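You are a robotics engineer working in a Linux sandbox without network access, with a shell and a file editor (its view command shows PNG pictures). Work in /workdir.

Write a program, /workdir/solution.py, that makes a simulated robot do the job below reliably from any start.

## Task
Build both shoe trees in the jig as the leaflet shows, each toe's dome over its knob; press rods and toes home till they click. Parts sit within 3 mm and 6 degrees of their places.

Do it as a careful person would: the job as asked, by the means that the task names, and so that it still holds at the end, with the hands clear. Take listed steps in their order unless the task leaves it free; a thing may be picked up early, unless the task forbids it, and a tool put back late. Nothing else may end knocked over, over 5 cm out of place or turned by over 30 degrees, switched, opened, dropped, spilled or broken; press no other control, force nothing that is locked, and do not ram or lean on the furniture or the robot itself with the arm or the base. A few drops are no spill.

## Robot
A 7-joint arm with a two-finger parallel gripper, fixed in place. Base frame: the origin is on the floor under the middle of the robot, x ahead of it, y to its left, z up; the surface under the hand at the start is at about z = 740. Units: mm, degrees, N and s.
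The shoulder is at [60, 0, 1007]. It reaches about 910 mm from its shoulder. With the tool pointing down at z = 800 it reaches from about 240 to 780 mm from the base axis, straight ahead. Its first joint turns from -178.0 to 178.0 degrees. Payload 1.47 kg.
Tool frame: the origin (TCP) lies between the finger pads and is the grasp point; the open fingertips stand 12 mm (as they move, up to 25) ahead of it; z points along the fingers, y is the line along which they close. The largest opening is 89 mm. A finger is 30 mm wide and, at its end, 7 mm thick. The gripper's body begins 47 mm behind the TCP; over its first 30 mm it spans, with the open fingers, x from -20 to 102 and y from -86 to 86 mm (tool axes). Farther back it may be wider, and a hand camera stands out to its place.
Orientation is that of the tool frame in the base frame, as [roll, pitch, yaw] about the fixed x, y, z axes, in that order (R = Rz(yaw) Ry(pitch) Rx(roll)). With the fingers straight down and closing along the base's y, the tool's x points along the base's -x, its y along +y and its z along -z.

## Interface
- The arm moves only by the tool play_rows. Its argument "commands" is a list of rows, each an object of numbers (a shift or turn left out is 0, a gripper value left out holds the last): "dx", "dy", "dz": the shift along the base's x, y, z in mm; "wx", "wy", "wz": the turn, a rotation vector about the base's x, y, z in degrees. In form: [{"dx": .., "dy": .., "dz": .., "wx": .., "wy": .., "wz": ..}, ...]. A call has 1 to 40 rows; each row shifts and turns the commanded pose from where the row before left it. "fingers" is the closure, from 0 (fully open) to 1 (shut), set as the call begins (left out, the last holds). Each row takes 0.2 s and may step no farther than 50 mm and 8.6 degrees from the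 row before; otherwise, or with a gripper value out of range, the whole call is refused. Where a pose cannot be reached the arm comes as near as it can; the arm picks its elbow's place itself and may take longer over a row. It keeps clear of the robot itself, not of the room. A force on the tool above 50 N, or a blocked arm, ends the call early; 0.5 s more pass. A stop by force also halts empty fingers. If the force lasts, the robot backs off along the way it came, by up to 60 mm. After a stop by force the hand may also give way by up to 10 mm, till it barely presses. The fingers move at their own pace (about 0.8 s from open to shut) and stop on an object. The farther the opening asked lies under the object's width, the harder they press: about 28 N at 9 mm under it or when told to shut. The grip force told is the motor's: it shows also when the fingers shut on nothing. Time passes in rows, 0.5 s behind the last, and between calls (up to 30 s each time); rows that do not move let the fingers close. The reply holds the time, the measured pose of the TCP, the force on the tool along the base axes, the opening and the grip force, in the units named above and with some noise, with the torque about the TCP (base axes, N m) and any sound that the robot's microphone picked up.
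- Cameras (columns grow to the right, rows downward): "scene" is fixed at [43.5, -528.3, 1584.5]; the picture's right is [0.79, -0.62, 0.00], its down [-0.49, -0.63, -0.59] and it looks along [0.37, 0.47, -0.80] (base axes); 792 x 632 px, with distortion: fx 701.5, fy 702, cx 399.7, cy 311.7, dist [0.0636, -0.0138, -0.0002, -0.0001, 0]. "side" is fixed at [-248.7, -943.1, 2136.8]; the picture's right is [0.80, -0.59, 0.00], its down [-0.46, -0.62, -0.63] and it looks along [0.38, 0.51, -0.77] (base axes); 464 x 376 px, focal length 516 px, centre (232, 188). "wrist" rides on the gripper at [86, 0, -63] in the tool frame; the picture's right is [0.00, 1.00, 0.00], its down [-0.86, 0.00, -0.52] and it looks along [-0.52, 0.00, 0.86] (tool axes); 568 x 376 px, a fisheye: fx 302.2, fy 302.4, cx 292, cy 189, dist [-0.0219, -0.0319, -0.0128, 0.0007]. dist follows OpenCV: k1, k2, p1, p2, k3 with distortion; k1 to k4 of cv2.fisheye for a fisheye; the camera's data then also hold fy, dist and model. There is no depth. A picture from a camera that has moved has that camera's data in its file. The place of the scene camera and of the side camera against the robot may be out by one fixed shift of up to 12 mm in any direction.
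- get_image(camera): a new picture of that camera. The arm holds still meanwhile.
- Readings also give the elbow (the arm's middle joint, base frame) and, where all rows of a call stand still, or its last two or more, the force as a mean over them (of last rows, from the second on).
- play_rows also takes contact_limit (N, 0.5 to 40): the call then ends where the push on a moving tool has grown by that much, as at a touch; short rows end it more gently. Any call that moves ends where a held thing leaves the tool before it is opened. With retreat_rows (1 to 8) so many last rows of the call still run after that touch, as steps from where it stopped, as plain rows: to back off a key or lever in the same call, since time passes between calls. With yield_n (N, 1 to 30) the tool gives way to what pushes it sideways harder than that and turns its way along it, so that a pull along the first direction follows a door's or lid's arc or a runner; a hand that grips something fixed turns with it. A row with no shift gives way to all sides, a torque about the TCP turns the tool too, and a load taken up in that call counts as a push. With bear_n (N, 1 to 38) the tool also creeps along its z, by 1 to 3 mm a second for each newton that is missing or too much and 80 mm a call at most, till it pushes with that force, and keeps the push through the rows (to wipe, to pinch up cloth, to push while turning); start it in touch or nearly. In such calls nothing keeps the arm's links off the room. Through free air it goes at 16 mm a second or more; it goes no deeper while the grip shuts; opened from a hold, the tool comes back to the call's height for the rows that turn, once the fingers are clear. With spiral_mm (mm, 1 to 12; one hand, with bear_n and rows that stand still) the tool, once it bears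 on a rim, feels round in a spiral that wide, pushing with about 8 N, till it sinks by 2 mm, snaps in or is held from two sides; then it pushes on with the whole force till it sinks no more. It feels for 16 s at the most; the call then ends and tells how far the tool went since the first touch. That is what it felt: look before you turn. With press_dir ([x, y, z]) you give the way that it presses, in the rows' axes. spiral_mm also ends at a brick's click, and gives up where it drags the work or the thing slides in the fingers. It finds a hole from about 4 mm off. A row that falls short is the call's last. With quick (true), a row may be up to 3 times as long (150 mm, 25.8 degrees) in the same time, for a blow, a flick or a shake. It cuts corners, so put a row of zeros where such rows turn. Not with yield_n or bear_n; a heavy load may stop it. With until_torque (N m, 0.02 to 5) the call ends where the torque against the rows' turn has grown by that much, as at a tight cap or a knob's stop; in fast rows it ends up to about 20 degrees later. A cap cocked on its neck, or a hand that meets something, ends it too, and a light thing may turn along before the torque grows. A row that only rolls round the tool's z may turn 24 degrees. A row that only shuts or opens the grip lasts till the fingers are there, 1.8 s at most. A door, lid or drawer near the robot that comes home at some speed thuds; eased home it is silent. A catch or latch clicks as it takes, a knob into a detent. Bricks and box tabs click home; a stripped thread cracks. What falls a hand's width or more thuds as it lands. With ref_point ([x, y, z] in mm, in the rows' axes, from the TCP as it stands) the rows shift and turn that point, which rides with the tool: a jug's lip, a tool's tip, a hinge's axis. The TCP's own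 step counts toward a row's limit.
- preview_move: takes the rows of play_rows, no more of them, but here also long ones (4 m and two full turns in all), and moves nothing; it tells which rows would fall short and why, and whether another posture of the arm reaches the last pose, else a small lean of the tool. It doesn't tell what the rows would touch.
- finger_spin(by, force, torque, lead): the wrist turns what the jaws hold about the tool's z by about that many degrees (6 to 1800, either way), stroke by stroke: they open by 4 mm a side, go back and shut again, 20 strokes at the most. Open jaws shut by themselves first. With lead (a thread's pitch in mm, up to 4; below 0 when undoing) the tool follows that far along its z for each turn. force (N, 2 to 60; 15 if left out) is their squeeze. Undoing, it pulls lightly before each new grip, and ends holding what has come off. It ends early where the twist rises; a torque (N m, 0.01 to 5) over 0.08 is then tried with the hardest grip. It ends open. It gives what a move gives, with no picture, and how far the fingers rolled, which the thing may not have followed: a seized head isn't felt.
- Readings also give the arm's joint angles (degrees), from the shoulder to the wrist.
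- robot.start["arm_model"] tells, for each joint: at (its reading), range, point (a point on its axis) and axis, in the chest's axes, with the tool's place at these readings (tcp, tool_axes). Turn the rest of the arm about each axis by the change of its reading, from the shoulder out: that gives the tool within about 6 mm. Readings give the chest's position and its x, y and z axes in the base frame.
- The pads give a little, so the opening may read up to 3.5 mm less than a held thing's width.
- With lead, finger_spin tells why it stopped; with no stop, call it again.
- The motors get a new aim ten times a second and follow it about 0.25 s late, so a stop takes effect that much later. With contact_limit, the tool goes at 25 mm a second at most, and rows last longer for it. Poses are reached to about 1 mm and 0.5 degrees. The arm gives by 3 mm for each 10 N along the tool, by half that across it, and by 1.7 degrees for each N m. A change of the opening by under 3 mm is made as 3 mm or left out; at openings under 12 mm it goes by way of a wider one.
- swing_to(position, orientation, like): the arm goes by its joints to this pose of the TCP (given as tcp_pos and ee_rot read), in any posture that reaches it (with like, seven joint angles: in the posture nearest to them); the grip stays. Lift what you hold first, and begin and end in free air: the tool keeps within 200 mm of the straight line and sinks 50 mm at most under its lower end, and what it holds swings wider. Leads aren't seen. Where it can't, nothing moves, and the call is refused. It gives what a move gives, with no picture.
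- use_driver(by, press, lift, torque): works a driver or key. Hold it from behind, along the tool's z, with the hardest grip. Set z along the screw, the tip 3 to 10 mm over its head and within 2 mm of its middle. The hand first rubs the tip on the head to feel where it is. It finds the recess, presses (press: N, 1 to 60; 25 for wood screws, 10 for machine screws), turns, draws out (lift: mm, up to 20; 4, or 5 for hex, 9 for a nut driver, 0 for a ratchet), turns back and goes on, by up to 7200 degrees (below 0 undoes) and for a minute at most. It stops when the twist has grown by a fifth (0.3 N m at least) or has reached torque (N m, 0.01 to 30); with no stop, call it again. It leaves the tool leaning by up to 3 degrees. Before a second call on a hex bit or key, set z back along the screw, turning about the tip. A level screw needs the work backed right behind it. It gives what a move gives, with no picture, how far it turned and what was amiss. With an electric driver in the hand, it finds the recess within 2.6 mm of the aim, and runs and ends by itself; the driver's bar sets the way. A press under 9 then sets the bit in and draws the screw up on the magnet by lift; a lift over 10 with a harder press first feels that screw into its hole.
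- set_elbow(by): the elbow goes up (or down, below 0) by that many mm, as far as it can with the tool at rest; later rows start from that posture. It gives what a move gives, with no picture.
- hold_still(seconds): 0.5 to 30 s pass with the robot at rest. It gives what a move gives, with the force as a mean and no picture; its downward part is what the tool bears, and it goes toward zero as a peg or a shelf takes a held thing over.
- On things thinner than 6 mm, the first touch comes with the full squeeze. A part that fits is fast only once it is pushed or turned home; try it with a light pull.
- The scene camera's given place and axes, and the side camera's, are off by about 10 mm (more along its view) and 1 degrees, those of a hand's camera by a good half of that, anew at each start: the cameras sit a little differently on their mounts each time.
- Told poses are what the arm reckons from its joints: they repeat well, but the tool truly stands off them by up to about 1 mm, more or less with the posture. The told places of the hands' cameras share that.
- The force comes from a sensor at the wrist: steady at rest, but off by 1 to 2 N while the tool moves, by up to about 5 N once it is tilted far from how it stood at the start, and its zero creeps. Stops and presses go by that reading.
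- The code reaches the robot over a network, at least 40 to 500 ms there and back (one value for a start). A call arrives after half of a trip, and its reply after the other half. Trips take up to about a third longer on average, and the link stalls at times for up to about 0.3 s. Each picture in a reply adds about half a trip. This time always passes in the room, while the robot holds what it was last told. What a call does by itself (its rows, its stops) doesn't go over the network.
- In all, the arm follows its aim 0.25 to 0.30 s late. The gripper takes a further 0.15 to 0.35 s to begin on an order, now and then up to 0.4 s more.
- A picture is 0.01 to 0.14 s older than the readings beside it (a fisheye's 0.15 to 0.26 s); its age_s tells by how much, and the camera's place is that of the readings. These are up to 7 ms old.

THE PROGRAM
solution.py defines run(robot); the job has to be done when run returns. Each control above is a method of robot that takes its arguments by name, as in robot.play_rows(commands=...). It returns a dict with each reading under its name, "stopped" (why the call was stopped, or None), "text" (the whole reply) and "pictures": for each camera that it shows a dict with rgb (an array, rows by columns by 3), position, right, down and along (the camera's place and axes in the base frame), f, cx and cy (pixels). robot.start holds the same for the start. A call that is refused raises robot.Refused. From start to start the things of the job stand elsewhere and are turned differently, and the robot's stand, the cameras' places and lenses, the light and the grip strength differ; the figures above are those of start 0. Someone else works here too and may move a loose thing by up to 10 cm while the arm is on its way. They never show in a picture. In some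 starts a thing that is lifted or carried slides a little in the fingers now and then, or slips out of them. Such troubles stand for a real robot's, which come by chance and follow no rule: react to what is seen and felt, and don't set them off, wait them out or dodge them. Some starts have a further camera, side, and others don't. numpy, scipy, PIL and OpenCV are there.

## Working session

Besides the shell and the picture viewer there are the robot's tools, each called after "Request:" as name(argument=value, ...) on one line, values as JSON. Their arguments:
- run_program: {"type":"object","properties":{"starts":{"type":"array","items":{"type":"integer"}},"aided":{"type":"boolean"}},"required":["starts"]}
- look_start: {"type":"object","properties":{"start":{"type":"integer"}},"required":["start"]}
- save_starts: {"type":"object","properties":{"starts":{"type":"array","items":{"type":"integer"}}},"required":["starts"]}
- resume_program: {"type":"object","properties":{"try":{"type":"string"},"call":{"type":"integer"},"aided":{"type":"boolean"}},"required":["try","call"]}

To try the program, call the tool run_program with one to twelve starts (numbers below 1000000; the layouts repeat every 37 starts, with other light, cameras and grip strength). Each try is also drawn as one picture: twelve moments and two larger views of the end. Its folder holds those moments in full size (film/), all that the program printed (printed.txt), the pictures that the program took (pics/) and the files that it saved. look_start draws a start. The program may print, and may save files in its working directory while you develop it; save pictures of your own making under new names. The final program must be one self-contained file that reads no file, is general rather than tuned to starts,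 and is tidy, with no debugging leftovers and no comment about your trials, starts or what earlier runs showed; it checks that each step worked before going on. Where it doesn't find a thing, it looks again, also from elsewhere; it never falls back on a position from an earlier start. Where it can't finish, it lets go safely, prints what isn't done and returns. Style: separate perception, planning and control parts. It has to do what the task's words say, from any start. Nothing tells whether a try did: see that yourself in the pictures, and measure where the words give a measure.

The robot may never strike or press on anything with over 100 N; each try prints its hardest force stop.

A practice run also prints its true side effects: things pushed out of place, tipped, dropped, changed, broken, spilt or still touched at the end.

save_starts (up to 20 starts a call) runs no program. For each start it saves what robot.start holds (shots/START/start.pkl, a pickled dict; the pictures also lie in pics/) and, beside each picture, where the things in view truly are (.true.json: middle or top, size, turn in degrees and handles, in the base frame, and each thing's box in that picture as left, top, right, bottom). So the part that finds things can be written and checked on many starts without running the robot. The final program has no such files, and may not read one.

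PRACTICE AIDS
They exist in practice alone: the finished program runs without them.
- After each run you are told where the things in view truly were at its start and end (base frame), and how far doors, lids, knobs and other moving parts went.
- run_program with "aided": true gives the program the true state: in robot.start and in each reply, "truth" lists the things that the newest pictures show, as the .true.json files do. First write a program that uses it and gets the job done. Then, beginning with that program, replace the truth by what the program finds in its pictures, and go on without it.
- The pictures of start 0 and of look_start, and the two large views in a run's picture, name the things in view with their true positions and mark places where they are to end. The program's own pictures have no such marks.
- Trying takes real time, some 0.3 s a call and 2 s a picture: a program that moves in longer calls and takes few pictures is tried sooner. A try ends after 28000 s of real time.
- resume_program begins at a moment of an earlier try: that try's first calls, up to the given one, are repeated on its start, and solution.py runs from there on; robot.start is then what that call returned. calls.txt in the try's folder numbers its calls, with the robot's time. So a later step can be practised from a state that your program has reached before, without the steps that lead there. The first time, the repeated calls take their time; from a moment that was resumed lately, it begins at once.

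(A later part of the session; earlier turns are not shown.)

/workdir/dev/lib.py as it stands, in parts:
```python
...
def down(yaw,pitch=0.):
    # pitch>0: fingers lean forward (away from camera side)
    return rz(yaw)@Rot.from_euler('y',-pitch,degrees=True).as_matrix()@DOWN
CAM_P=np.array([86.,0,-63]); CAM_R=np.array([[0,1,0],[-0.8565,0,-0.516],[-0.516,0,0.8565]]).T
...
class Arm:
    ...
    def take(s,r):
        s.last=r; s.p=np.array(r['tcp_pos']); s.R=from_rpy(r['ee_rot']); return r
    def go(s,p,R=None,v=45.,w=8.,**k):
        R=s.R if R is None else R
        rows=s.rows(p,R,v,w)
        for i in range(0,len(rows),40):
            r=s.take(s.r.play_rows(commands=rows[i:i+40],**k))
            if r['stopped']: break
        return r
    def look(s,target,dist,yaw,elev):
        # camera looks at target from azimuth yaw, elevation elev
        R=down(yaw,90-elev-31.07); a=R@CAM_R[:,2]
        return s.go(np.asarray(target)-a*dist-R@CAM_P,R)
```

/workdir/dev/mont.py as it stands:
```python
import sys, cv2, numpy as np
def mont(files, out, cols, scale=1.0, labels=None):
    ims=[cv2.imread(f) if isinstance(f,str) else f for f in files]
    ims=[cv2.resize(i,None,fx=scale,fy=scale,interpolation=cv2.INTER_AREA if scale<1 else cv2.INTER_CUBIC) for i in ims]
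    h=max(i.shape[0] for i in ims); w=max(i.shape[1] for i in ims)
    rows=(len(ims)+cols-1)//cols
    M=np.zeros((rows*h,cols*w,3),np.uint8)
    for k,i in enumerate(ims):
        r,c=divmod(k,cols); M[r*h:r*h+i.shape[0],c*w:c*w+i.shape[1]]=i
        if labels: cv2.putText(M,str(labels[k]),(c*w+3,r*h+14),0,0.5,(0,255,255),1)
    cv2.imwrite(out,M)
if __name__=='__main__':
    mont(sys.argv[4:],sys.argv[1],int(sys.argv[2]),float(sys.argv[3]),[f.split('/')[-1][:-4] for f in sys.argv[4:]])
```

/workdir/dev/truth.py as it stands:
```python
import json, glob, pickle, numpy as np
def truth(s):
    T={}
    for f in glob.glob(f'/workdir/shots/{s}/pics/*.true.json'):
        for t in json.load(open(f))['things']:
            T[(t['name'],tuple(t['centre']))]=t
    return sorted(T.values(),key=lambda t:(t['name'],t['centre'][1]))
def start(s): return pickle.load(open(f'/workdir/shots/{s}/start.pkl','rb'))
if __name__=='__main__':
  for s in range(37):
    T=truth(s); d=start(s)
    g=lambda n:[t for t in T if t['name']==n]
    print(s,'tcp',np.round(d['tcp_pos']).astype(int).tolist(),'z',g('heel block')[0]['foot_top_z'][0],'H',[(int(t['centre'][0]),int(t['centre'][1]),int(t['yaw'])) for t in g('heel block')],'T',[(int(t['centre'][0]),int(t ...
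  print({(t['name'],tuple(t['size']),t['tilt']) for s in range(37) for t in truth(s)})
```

Request:
run_program(starts=[0])

```text
start 0: the program crashed; ended at 4 s after 4 calls; force stops 0; side effects: none; picture: runs/003_start0/film.png
truly, at the start (base frame, mm): heel block middle [326.0, -65.0, 775.0], turned -164.0 degrees; coil spring middle [399.0, -242.0, 790.0], turned 91.0 degrees; spring ferrule middle [324.0, -139.0, 746.0], turned -2.0 degrees; coil spring middle [399.0, -282.0, 790.0], turned 91.0 degrees; spring ferrule middle [329.0, -376.0, 746.0], turned -7.0 degrees; heel block middle [409.0, 327.0, 775.0], turned -110.0 degrees; coil spring middle [400.0, -322.0, 790.0], turned 91.0 degrees; spring ferrule middle [371.0, -450.0, 746.0], turned -52.0 degrees; coil spring middle [401.0, -362.0, 790.0], turned 91.0 degrees; spring ferrule middle [616.0, -246.0, 746.0], turned -108.0 degrees; brass rod middle [447.0, -241.0, 799.0], turned 91.0 degrees; brass rod middle [447.0, -281.0, 799.0], turned 91.0 degrees; toe block middle [429.0, 182.0, 755.0], turned -146.0 degrees; brass rod middle [448.0, -321.0, 799.0], turned 91.0 degrees; brass rod middle [449.0, -361.0, 799.0], turned 91.0 degrees; toe block middle [608.0, 294.0, 755.0], turned 131.0 degrees
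truly, at the end (base frame, mm): heel block middle [326.0, -65.0, 775.0], turned -164.0 degrees; coil spring middle [399.0, -242.0, 790.0], turned 91.0 degrees; spring ferrule middle [324.0, -139.0, 746.0], turned -2.0 degrees; coil spring middle [399.0, -282.0, 790.0], turned 91.0 degrees; spring ferrule middle [329.0, -376.0, 746.0], turned -7.0 degrees; heel block middle [409.0, 327.0, 775.0], turned -110.0 degrees; coil spring middle [400.0, -322.0, 790.0], turned 91.0 degrees; spring ferrule middle [371.0, -450.0, 746.0], turned -52.0 degrees; coil spring middle [401.0, -362.0, 790.0], turned 91.0 degrees; spring ferrule middle [616.0, -246.0, 746.0], turned -108.0 degrees; brass rod middle [447.0, -241.0, 799.0], turned 91.0 degrees; brass rod middle [447.0, -281.0, 799.0], turned 91.0 degrees; toe block middle [429.0, 182.0, 755.0], turned -146.0 degrees; brass rod middle [448.0, -321.0, 799.0], turned 91.0 degrees; brass rod middle [449.0, -361.0, 799.0], turned 91.0 degrees; toe block middle [608.0, 294.0, 755.0], turned 131.0 degrees
t: 0.8
tcp_pos: [461.5, -32.9, 1041.0]
ee_rot: [179.8, -0.1, -179.9]
ft_force: [-0.3, 0.1, 0.1]
torque: [-0.01, -0.06, -0.01]
gripper_width: 88.8
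finger_force: 0.1
joint angles: [79.8, 59.4, -120.3, 115.5, 49.1, 100.1, 132.1]
elbow: [147.0, 226.8, 1179.0]
joints allow a turn about the tool's z of: [60.0, -340.0]
chest position: [-0.1, 0.0, 1007.0]
chest axes: [[1.0, 0.0, 0.0], [0.0, 1.0, 0.0], [0.0, 0.0, 1.0]]
t: 2.9
tcp_pos: [646.5, 109.4, 901.2]
ee_rot: [179.8, 28.6, 179.8]
ft_force: [0.0, -0.3, -0.3]
torque: [0.06, 0.0, 0.02]
gripper_width: 88.8
finger_force: 0.0
joint angles: [83.2, 76.8, -94.8, 115.5, 92.6, 64.9, 143.6]
elbow: [145.0, 276.0, 1078.0]
joints allow a turn about the tool's z of: [30.0, -320.0]
chest position: [-0.1, 0.0, 1007.0]
chest axes: [[1.0, 0.0, 0.0], [0.0, 1.0, 0.0], [0.0, 0.0, 1.0]]
dict_keys([])
Traceback (most recent call last):
  File "solution.py", line 72, in run
    r=a.look([705,y,815],190,0,30); print(r['text']); print(r['pictures'].keys()); snap('leaf')
                                                                                   ~~~~^^^^^^^^
  File "solution.py", line 68, in snap
    r=robot.hold_still(seconds=0.5); r=robot.get_image(camera='wrist'); a.take(r); print(tag,r['tcp_pos'],r['ee_rot'],r['joint angles'],r['t'])
                                                                        ~~~~~~^^^
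  File "solution.py", line 52, in take
    s.last=r; s.p=np.array(r['tcp_pos']); s.R=from_rpy(r['ee_rot']); return r
                           ~^^^^^^^^^^^
KeyError: 'tcp_pos'
```

```bash
cd /workdir; cat dev/lib.py > solution.py; cat >> solution.py <<'E'

def run(robot):
    a=Arm(robot)
    def snap(tag):
        r=a.take(robot.hold_still(seconds=0.5)); p=robot.get_image(camera='wrist'); print(tag,r['tcp_pos'],r['ee_rot'],r['joint angles'],r['t'])
        return p
    for y in (110,0,-110,-210):
        r=a.look([705,y,815],190,0,30); snap('leaf')
    for y in (-210,-110,0,110):
        a.look([755,y,920],190,0,30); snap('leaf2')
    p=snap('x'); print({k:v for k,v in p.items() if k!='pictures'}); print({k:v for k,v in p['pictures']['wrist'].items() if k!='rgb'})
    print({k:v for k,v in a.last.items() if k!='pictures'})
    print(robot.preview_move(commands=[{'dx':500}]))
    print(robot.preview_move(commands=[{'dx':-100},{'wz':170}]))
E
```

```text
(no output)
```

Request:
run_program(starts=[0])

```text
start 0: the program ran to its end; ended at 25 s after 28 calls; force stops 0; side effects: none; picture: runs/004_start0/film.png
truly, at the start (base frame, mm): heel block middle [326.0, -65.0, 775.0], turned -164.0 degrees; coil spring middle [399.0, -242.0, 790.0], turned 91.0 degrees; spring ferrule middle [324.0, -139.0, 746.0], turned -2.0 degrees; coil spring middle [399.0, -282.0, 790.0], turned 91.0 degrees; spring ferrule middle [329.0, -376.0, 746.0], turned -7.0 degrees; heel block middle [409.0, 327.0, 775.0], turned -110.0 degrees; coil spring middle [400.0, -322.0, 790.0], turned 91.0 degrees; spring ferrule middle [371.0, -450.0, 746.0], turned -52.0 degrees; coil spring middle [401.0, -362.0, 790.0], turned 91.0 degrees; spring ferrule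 middle [616.0, -246.0, 746.0], turned -108.0 degrees; brass rod middle [447.0, -241.0, 799.0], turned 91.0 degrees; brass rod middle [447.0, -281.0, 799.0], turned 91.0 degrees; toe block middle [429.0, 182.0, 755.0], turned -146.0 degrees; brass rod middle [448.0, -321.0, 799.0], turned 91.0 degrees; brass rod middle [449.0, -361.0, 799.0], turned 91.0 degrees; toe block middle [608.0, 294.0, 755.0], turned 131.0 degrees
truly, at the end (base frame, mm): heel block middle [326.0, -65.0, 775.0], turned -164.0 degrees; coil spring middle [399.0, -242.0, 790.0], turned 91.0 degrees; spring ferrule middle [324.0, -139.0, 746.0], turned -2.0 degrees; coil spring middle [399.0, -282.0, 790.0], turned 91.0 degrees; spring ferrule middle [329.0, -376.0, 746.0], turned -7.0 degrees; heel block middle [409.0, 327.0, 775.0], turned -110.0 degrees; coil spring middle [400.0, -322.0, 790.0], turned 91.0 degrees; spring ferrule middle [371.0, -450.0, 746.0], turned -52.0 degrees; coil spring middle [401.0, -362.0, 790.0], turned 91.0 degrees; spring ferrule middle [616.0, -246.0, 746.0], turned -108.0 degrees; brass rod middle [447.0, -241.0, 799.0], turned 91.0 degrees; brass rod middle [447.0, -281.0, 799.0], turned 91.0 degrees; toe block middle [429.0, 182.0, 755.0], turned -146.0 degrees; brass rod middle [448.0, -321.0, 799.0], turned 91.0 degrees; brass rod middle [449.0, -361.0, 799.0], turned 91.0 degrees; toe block middle [608.0, 294.0, 755.0], turned 131.0 degrees
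3, 64.2, 143.2] 3.2
leaf [646.5, -0.2, 896.4] [-179.8, 29.2, -180.0] [73.2, 73.5, -93.9, 118.8, 95.9, 65.6, 128.9] 5.8
leaf [646.1, -110.1, 895.9] [179.9, 28.8, 179.9] [58.2, 70.8, -92.9, 116.0, 97.1, 69.7, 116.8] 8.3
leaf [646.7, -209.7, 896.9] [179.9, 28.9, 180.0] [42.2, 69.3, -90.6, 108.8, 97.6, 73.2, 108.8] 11.7
leaf2 [695.8, -209.1, 1001.6] [179.9, 28.9, 180.0] [34.8, 65.1, -96.0, 90.8, 89.6, 80.0, 120.5] 14.4
leaf2 [696.4, -112.1, 1001.8] [179.9, 28.9, 179.9] [49.6, 67.0, -99.8, 98.0, 88.6, 77.9, 127.1] 17.8
leaf2 [696.1, 0.2, 1001.1] [-179.7, 29.3, -179.8] [63.5, 70.7, -102.5, 101.4, 87.7, 75.6, 137.3] 20.4
leaf2 [696.0, 110.2, 1001.6] [-179.7, 28.6, -179.7] [71.8, 74.2, -103.7, 97.8, 86.1, 75.9, 149.7] 23.0
x [696.0, 110.2, 1001.6] [-179.7, 28.6, -179.7] [71.8, 74.2, -103.7, 97.8, 86.1, 75.9, 149.7] 24.3
{'stopped': None, 'text': 'taken', 'taken': ''}
{'position': array([ 591. ,  110.2, 1016.6]), 'right': array([-0.003,  1.   , -0.005]), 'down': array([0.5033, 0.0059, 0.864 ]), 'along': array([ 0.8641, -0.    , -0.5034]), 'f': 302.2, 'cx': 292.0, 'cy': 189.0, 'fy': 302.4, 'dist': array([-0.0219, -0.0319, -0.0128,  0.0007]), 'model': 'fisheye', 'age_s': 0.213}
{'stopped': None, 'text': 't: 24.3\ntcp_pos: [696.0, 110.2, 1001.6]\nee_rot: [-179.7, 28.6, -179.7]\nft_force: [-0.1, -0.2, 0.1]\nmean force: [-0.11, 0.01, -0.03]\ntorque: [0.04, 0.0, 0.01]\ngripper_width: 88.8\nfinger_force: 0.1\njoint angles: [71.8, 74.2, -103.7, 97.8, 86.1, 75.9, 149.7]\nelbow: [195.0, 249.0, 1098.9]\nchest position: [-0.1, 0.0, 1007.0]\nchest axes: [[1.0, 0.0, 0.0], [0.0, 1.0, 0.0], [0.0, 0.0, 1.0]]', 't': 24.3, 'tcp_pos': [696.0, 110.2, 1001.6], 'ee_rot': [-179.7, 28.6, -179.7], 'ft_force': [-0.1, -0.2, 0.1], 'mean force': [-0.11, 0.01, -0.03], 'torque': [0.04, 0.0, 0.01], 'gripper_width':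 88.8, 'finger_force': 0.1, 'joint angles': [71.8, 74.2, -103.7, 97.8, 86.1, 75.9, 149.7], 'elbow': [195.0, 249.0, 1098.9], 'chest position': [-0.1, 0.0, 1007.0], 'chest axes': [[1.0, 0.0, 0.0], [0.0, 1.0, 0.0], [0.0, 0.0, 1.0]]}
{'stopped': None, 'text': 'would fall short: row 1 (row 1: joint 7 at its end (1 is at the shoulder); short by 337.0 mm and 0.0 degrees; no clear posture reaches the last pose from here)', 'would fall short': 'row 1 (row 1: joint 7 at its end (1 is at the shoulder); short by 337.0 mm and 0.0 degrees; no clear posture reaches the last pose from here)', 'pictures': {}}
{'stopped': None, 'text': 'every row is in reach', 'every row is in reach': '', 'pictures': {}}
```

```bash
cd /workdir; ls runs/004_start0 runs/004_start0/pics runs/004_start0/film; head -5 runs/004_start0/calls.txt | cut -c1-300; python3 - <<'E'
import sys,glob; sys.path.insert(0,'dev')
import cv2
from mont import mont
f=sorted(glob.glob('runs/004_start0/pics/*wrist.png'))[1:9]
ims=[cv2.rotate(cv2.imread(x),cv2.ROTATE_180) for x in f]
mont(ims[:4],'out/m1.png',2,1.7); mont(ims[4:][::-1],'out/m2.png',2,1.7)
E
```

```text
runs/004_start0:
calls.txt
film
film.png
pics
printed.txt
solution.py

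runs/004_start0/film:
00_0s.png
01_0s.png
02_6s.png
03_6s.png
04_12s.png
05_12s.png
06_18s.png
07_18s.png
08_23s.png
09_23s.png
10_25s.png
11_25s.png

runs/004_start0/pics:
000_scene.json
000_scene.png
000_side.json
000_side.png
000_wrist.json
000_wrist.png
003_wrist.json
003_wrist.png
007_wrist.json
007_wrist.png
010_wrist.json
010_wrist.png
014_wrist.json
014_wrist.png
017_wrist.json
017_wrist.png
021_wrist.json
021_wrist.png
024_wrist.json
024_wrist.png
028_wrist.json
028_wrist.png
030_wrist.json
030_wrist.png
1 2.0 s play_rows
2 3.2 s hold_still
3 3.3 s get_image
4 4.6 s play_rows
5 5.8 s hold_still
```

View /workdir/out/m1.png

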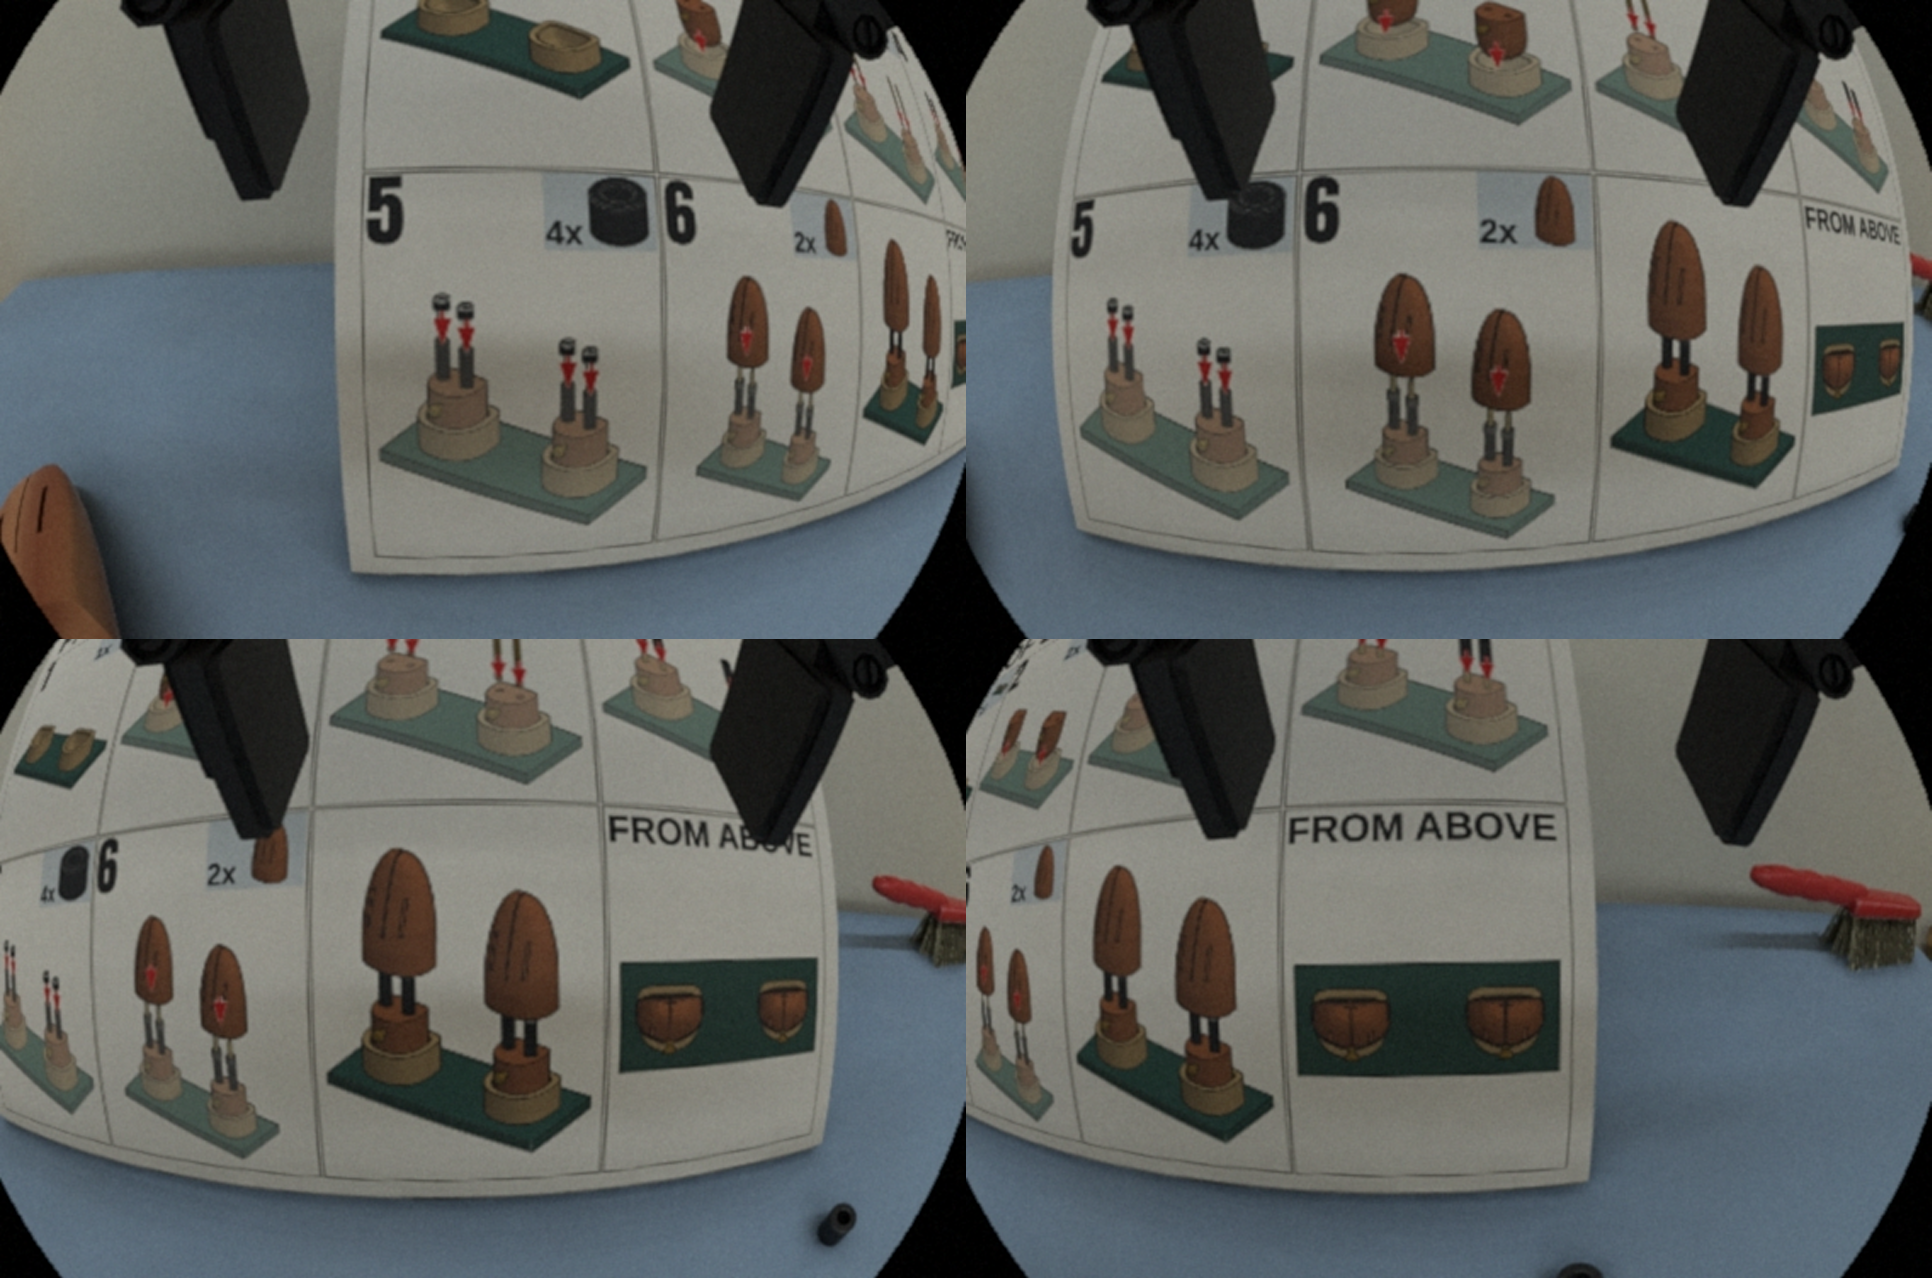

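View /workdir/out/m2.png

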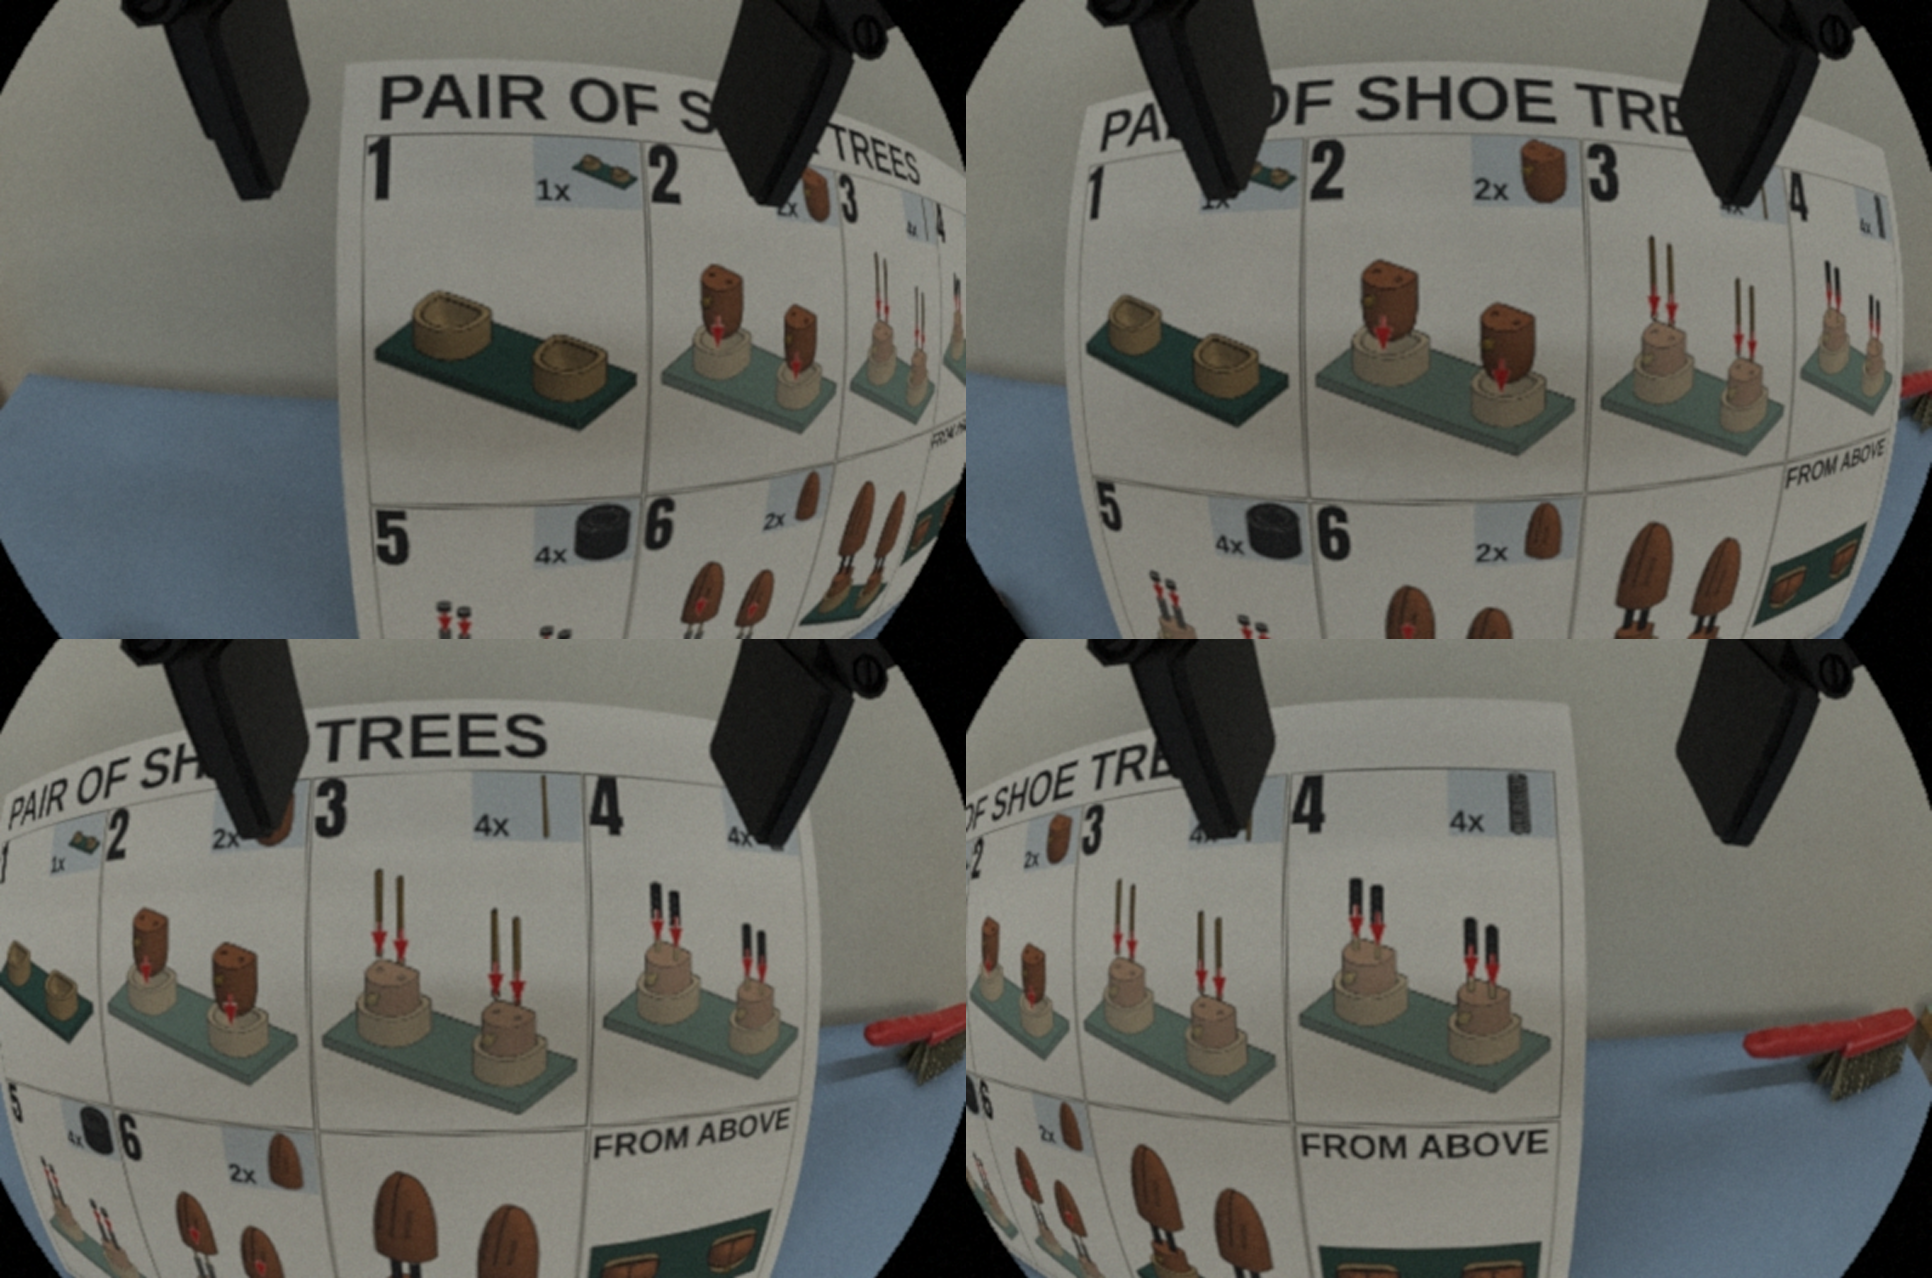

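View /workdir/runs/004_start0/film.png

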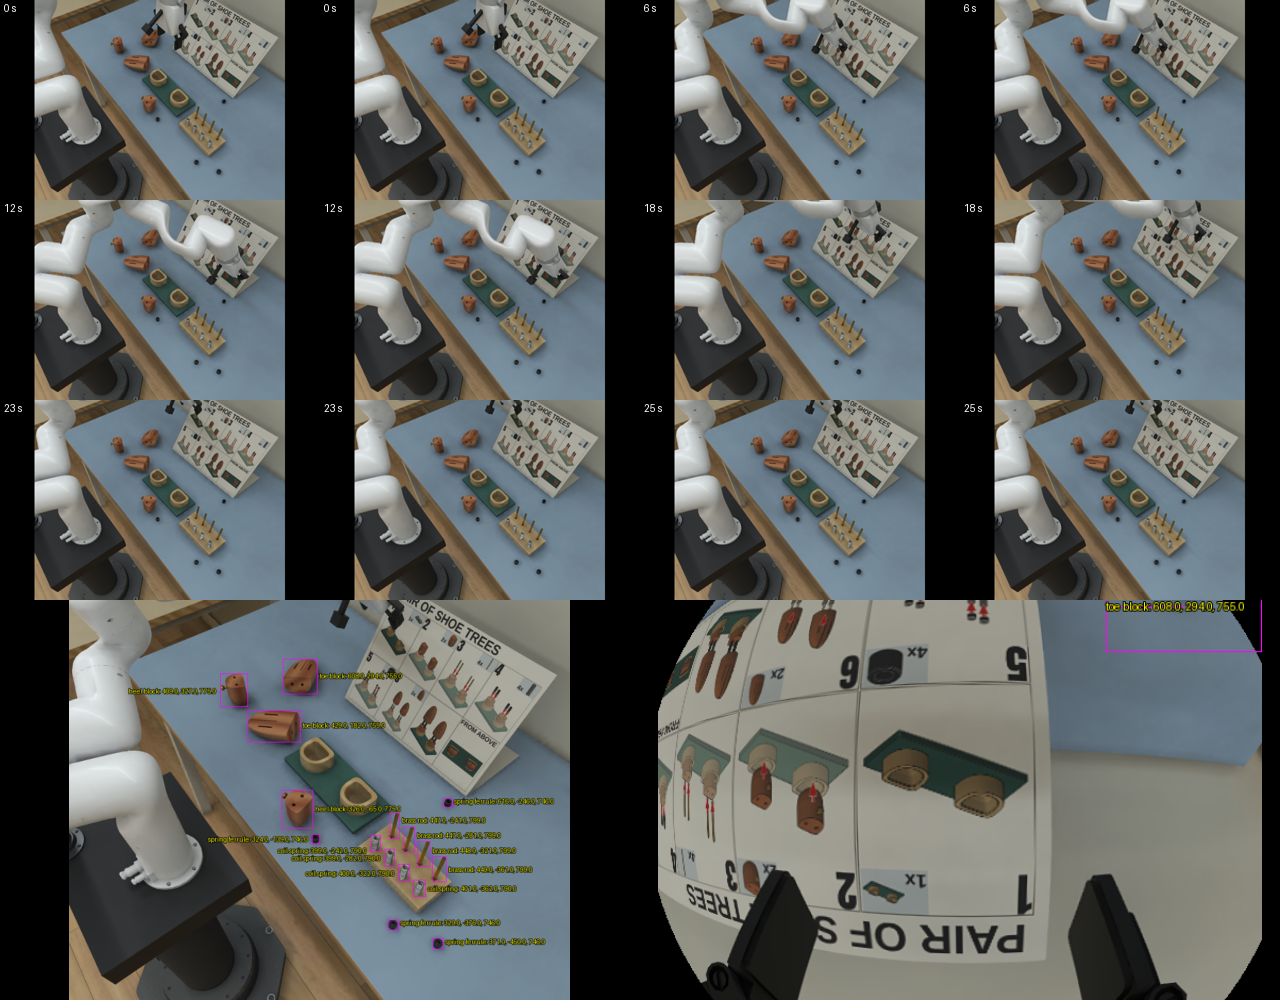

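```bash
cd /workdir; python3 - <<'E'
import sys; sys.path.insert(0,'dev')
from truth import *
for s in range(37):
    for t in truth(s):
        if t['name']=='toe block' and t['tilt']!=103: print(s,t)
print([ (s,start(s)['joint angles']) for s in range(0,37,3)])
print([s for s in range(37) if 'side' not in start(s)['pictures']])
E
cat dev/lib.py > solution.py; cat >> solution.py <<'E'

def run(robot):
    a=Arm(robot)
    def snap(tag):
        r=a.take(robot.hold_still(seconds=0.5)); p=robot.get_image(camera='wrist'); print(tag,r['tcp_pos'],r['ee_rot'],r['joint angles'],r['gripper_width'])
        return p
    def view(tag,t,d,yaw,el):
        a.go([a.p[0],a.p[1],max(a.p[2],930)])
        R=down(yaw,90-el-31.07); p=np.asarray(t)-R@CAM_R[:,2]*d-R@CAM_P
        a.go([p[0],p[1],max(p[2],930)],R); a.go(p,R); snap(tag)
    a.go([500,400,1000],down(0))
    for f in (0,.25,.5,.75,.9,1):
        robot.play_rows(commands=[{}]*5,fingers=f); snap('fing')
    robot.play_rows(commands=[{}]*5,fingers=0)
    for yaw,el in ((0,85),(0,50),(70,50),(140,50),(0,30)):
        view('heel',[409,327,790],170,yaw,el)
    for yaw,el in ((0,85),(34,85),(34,35),(124,35),(124,60),(80,50)):
        view('toe',[429,182,760],190,yaw,el)
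    for yaw,el in ((0,85),(0,55),(60,55),(-60,55)):
        view('jig',[450,-50,770],200,yaw,el)
    for yaw,el in ((0,85),(0,50),(60,55),(-60,55)):
        view('rack',[424,-300,800],190,yaw,el)
    for yaw,el in ((0,85),(0,50),(-60,50)):
        view('fer',[371,-450,746],140,yaw,el)
E
```

```text
9 {'name': 'toe block', 'centre': [433.0, 479.0, 803.0], 'size': [78.0, 47.0, 126.0], 'yaw': 134.0, 'tilt': 0, 'foot_top_z': [740.0, 866.0], 'box': [392, 256, 438, 353]}
[(0, [80.0, 59.8, -119.9, 116.2, 49.5, 99.6, 132.0]), (3, [54.8, -7.5, 0.6, 113.4, 0.0, 74.1, -124.8]), (6, [-32.2, -5.9, 2.2, 106.2, 0.2, 79.7, 149.9]), (9, [72.9, -37.9, -42.0, 137.8, -25.4, 73.8, -135.0]), (12, [92.9, -36.7, -57.6, 111.1, -30.3, 90.6, -139.0]), (15, [66.1, 0.6, 1.9, 97.2, 0.0, 82.2, -112.0]), (18, [67.4, -13.8, -35.7, 110.9, -8.2, 80.6, -146.1]), (21, [67.5, 1.7, 2.7, 104.0, -0.1, 74.4, -109.8]), (24, [55.8, -18.9, 0.2, 122.6, 0.2, 76.4, -124.1]), (27, [74.9, -51.5, -52.7, 126.8, -38.5, 90.4, -144.6]), (30, [24.4, 1.7, 9.4, 110.9, -0.4, 67.4, -146.0]), (33, [88.7, -1.0, 0.1, 114.0, 0.0, 67.0, -91.2]), (36, [20.6, 0.7, 7.7, 109.9, -0.1, 69.4, -151.6])]
[]
```

Request:
run_program(starts=[0])

```text
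start 0: the program ran to its end; ended at 154 s after 130 calls; force stops 0; side effects: none; picture: runs/005_start0/film.png
truly, at the start (base frame, mm): heel block middle [326.0, -65.0, 775.0], turned -164.0 degrees; coil spring middle [399.0, -242.0, 790.0], turned 91.0 degrees; spring ferrule middle [324.0, -139.0, 746.0], turned -2.0 degrees; coil spring middle [399.0, -282.0, 790.0], turned 91.0 degrees; spring ferrule middle [329.0, -376.0, 746.0], turned -7.0 degrees; heel block middle [409.0, 327.0, 775.0], turned -110.0 degrees; coil spring middle [400.0, -322.0, 790.0], turned 91.0 degrees; spring ferrule middle [371.0, -450.0, 746.0], turned -52.0 degrees; coil spring middle [401.0, -362.0, 790.0], turned 91.0 degrees; spring ferrule middle [616.0, -246.0, 746.0], turned -108.0 degrees; brass rod middle [447.0, -241.0, 799.0], turned 91.0 degrees; brass rod middle [447.0, -281.0, 799.0], turned 91.0 degrees; toe block middle [429.0, 182.0, 755.0], turned -146.0 degrees; brass rod middle [448.0, -321.0, 799.0], turned 91.0 degrees; brass rod middle [449.0, -361.0, 799.0], turned 91.0 degrees; toe block middle [608.0, 294.0, 755.0], turned 131.0 degrees
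truly, at the end (base frame, mm): heel block middle [326.0, -65.0, 775.0], turned -164.0 degrees; coil spring middle [399.0, -242.0, 790.0], turned 91.0 degrees; spring ferrule middle [324.0, -139.0, 746.0], turned -2.0 degrees; coil spring middle [399.0, -282.0, 790.0], turned 91.0 degrees; spring ferrule middle [329.0, -376.0, 746.0], turned -7.0 degrees; heel block middle [409.0, 327.0, 775.0], turned -110.0 degrees; coil spring middle [400.0, -322.0, 790.0], turned 91.0 degrees; spring ferrule middle [371.0, -450.0, 746.0], turned -52.0 degrees; coil spring middle [401.0, -362.0, 790.0], turned 91.0 degrees; brass rod middle [447.0, -241.0, 799.0], turned 91.0 degrees; brass rod middle [447.0, -281.0, 799.0], turned 91.0 degrees; toe block middle [429.0, 182.0, 755.0], turned -146.0 degrees; brass rod middle [448.0, -321.0, 799.0], turned 91.0 degrees; brass rod middle [449.0, -361.0, 799.0], turned 91.0 degrees; toe block middle [608.0, 294.0, 755.0], turned 131.0 degrees; rod holder middle [424.0, -302.0, 760.0], turned -89.0 degrees
.1, -179.9] [84.1, 87.0, -125.0, 87.3, 88.3, 125.0, 175.3] 22.0
fing [492.9, 333.6, 1004.8] [-180.0, 0.1, -179.9] [84.1, 87.0, -125.0, 87.3, 88.3, 125.0, 175.3] 8.0
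fing [492.9, 333.6, 1004.8] [-180.0, 0.1, -179.9] [84.1, 87.0, -125.0, 87.3, 88.3, 125.0, 175.3] 0.0
heel [443.4, 326.5, 864.0] [-179.9, -26.2, 179.6] [81.4, 91.6, -108.3, 86.6, 90.0, 134.3, 174.4] 88.8
heel [395.1, 327.0, 891.1] [-179.7, 9.0, -179.9] [115.7, 104.5, -115.4, 123.4, 89.3, 110.0, 175.4] 88.8
heel [404.5, 313.0, 871.5] [180.0, 8.9, -109.9] [114.6, 94.0, -108.3, 126.9, 91.3, 105.7, 99.7] 88.8
heel [420.2, 317.9, 871.7] [179.8, 9.0, -39.8] [104.9, 85.1, -104.6, 114.1, 83.8, 109.1, 30.1] 88.8
heel [378.4, 325.0, 929.6] [-175.1, 25.7, -147.9] [-17.4, -30.7, 67.7, 144.7, 32.8, 27.8, 175.5] 88.8
toe [462.7, 181.1, 855.0] [180.0, -26.2, 179.9] [-103.9, -48.3, 107.5, 103.3, 44.6, 93.9, 168.5] 88.8
toe [456.2, 200.5, 854.4] [-179.6, -26.2, -146.2] [-96.2, -50.2, 108.0, 101.6, 35.6, 89.9, 145.4] 88.8
toe [385.9, 152.9, 877.7] [180.0, 23.7, -146.3] [-59.5, -109.9, 68.7, 160.2, 100.4, 107.0, 116.1] 88.8
toe [457.7, 139.1, 846.9] [-179.7, 23.7, -56.1] [-97.4, -69.7, 84.4, 122.7, 76.9, 106.3, 16.8] 88.8
toe [435.1, 173.9, 859.8] [-179.9, -0.9, -56.1] [-74.4, -86.6, 75.5, 130.9, 77.4, 97.8, 29.4] 88.8
toe [424.5, 154.3, 857.0] [-179.7, 8.9, -99.7] [-76.0, -87.6, 73.7, 138.5, 84.4, 102.5, 65.3] 88.8
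jig [482.5, -49.7, 875.3] [179.8, -25.6, -179.6] [-125.2, -86.2, 77.1, 101.7, 62.3, 117.9, 124.3] 88.8
jig [425.9, -49.4, 876.6] [-179.8, 4.0, -180.0] [-101.7, -94.6, 68.6, 141.4, 79.4, 104.9, 116.7] 88.8
jig [437.2, -71.6, 877.3] [179.8, 4.0, -120.2] [-107.1, -81.5, 72.0, 136.4, 74.2, 98.4, 54.8] 88.8
jig [436.9, -30.8, 921.7] [-179.9, 3.5, 120.5] [-118.8, -116.2, 49.4, 132.9, 84.1, 133.2, 175.1] 88.8
rack [457.2, -300.6, 894.8] [-179.7, -26.3, -179.8] [-160.6, -88.3, 74.4, 86.5, 62.6, 113.6, 103.2] 88.8
rack [397.0, -299.3, 896.9] [180.0, 8.8, 179.8] [-147.2, -83.9, 71.3, 126.9, 82.7, 101.9, 85.3] 88.8
rack [414.0, -316.1, 898.7] [-179.9, 3.9, -120.3] [-153.1, -77.7, 75.7, 115.0, 74.7, 100.7, 30.0] 88.8
rack [414.9, -283.9, 899.1] [-179.8, 3.7, 119.8] [-145.8, -92.4, 68.3, 122.9, 81.6, 106.1, 150.8] 88.8
fer [410.5, -413.0, 923.8] [-177.3, -19.8, 166.0] [-175.6, -65.2, 93.3, 81.3, 46.1, 97.3, 115.8] 88.8
fer [375.6, -450.1, 804.5] [179.8, 8.9, 179.7] [-175.3, -70.6, 96.4, 108.0, 82.0, 80.2, 78.2] 88.8
fer [373.8, -454.3, 804.7] [179.9, 9.0, 120.1] [-169.1, -79.5, 91.6, 111.5, 86.7, 77.9, 139.0] 88.8
```

```bash
cd /workdir; python3 - <<'E'
import sys,glob; sys.path.insert(0,'dev')
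import cv2
from mont import mont
f=sorted(glob.glob('runs/005_start0/pics/*wrist.png'))[1:]
print(len(f))
L=[x.split('/')[-1][:3] for x in f]
mont(f[:6],'out/m1.png',3,1,L[:6]); mont(f[6:17],'out/m2.png',3,1.1,L[6:17]); mont(f[17:],'out/m3.png',3,1.1,L[17:])
E
```

```text
28
```

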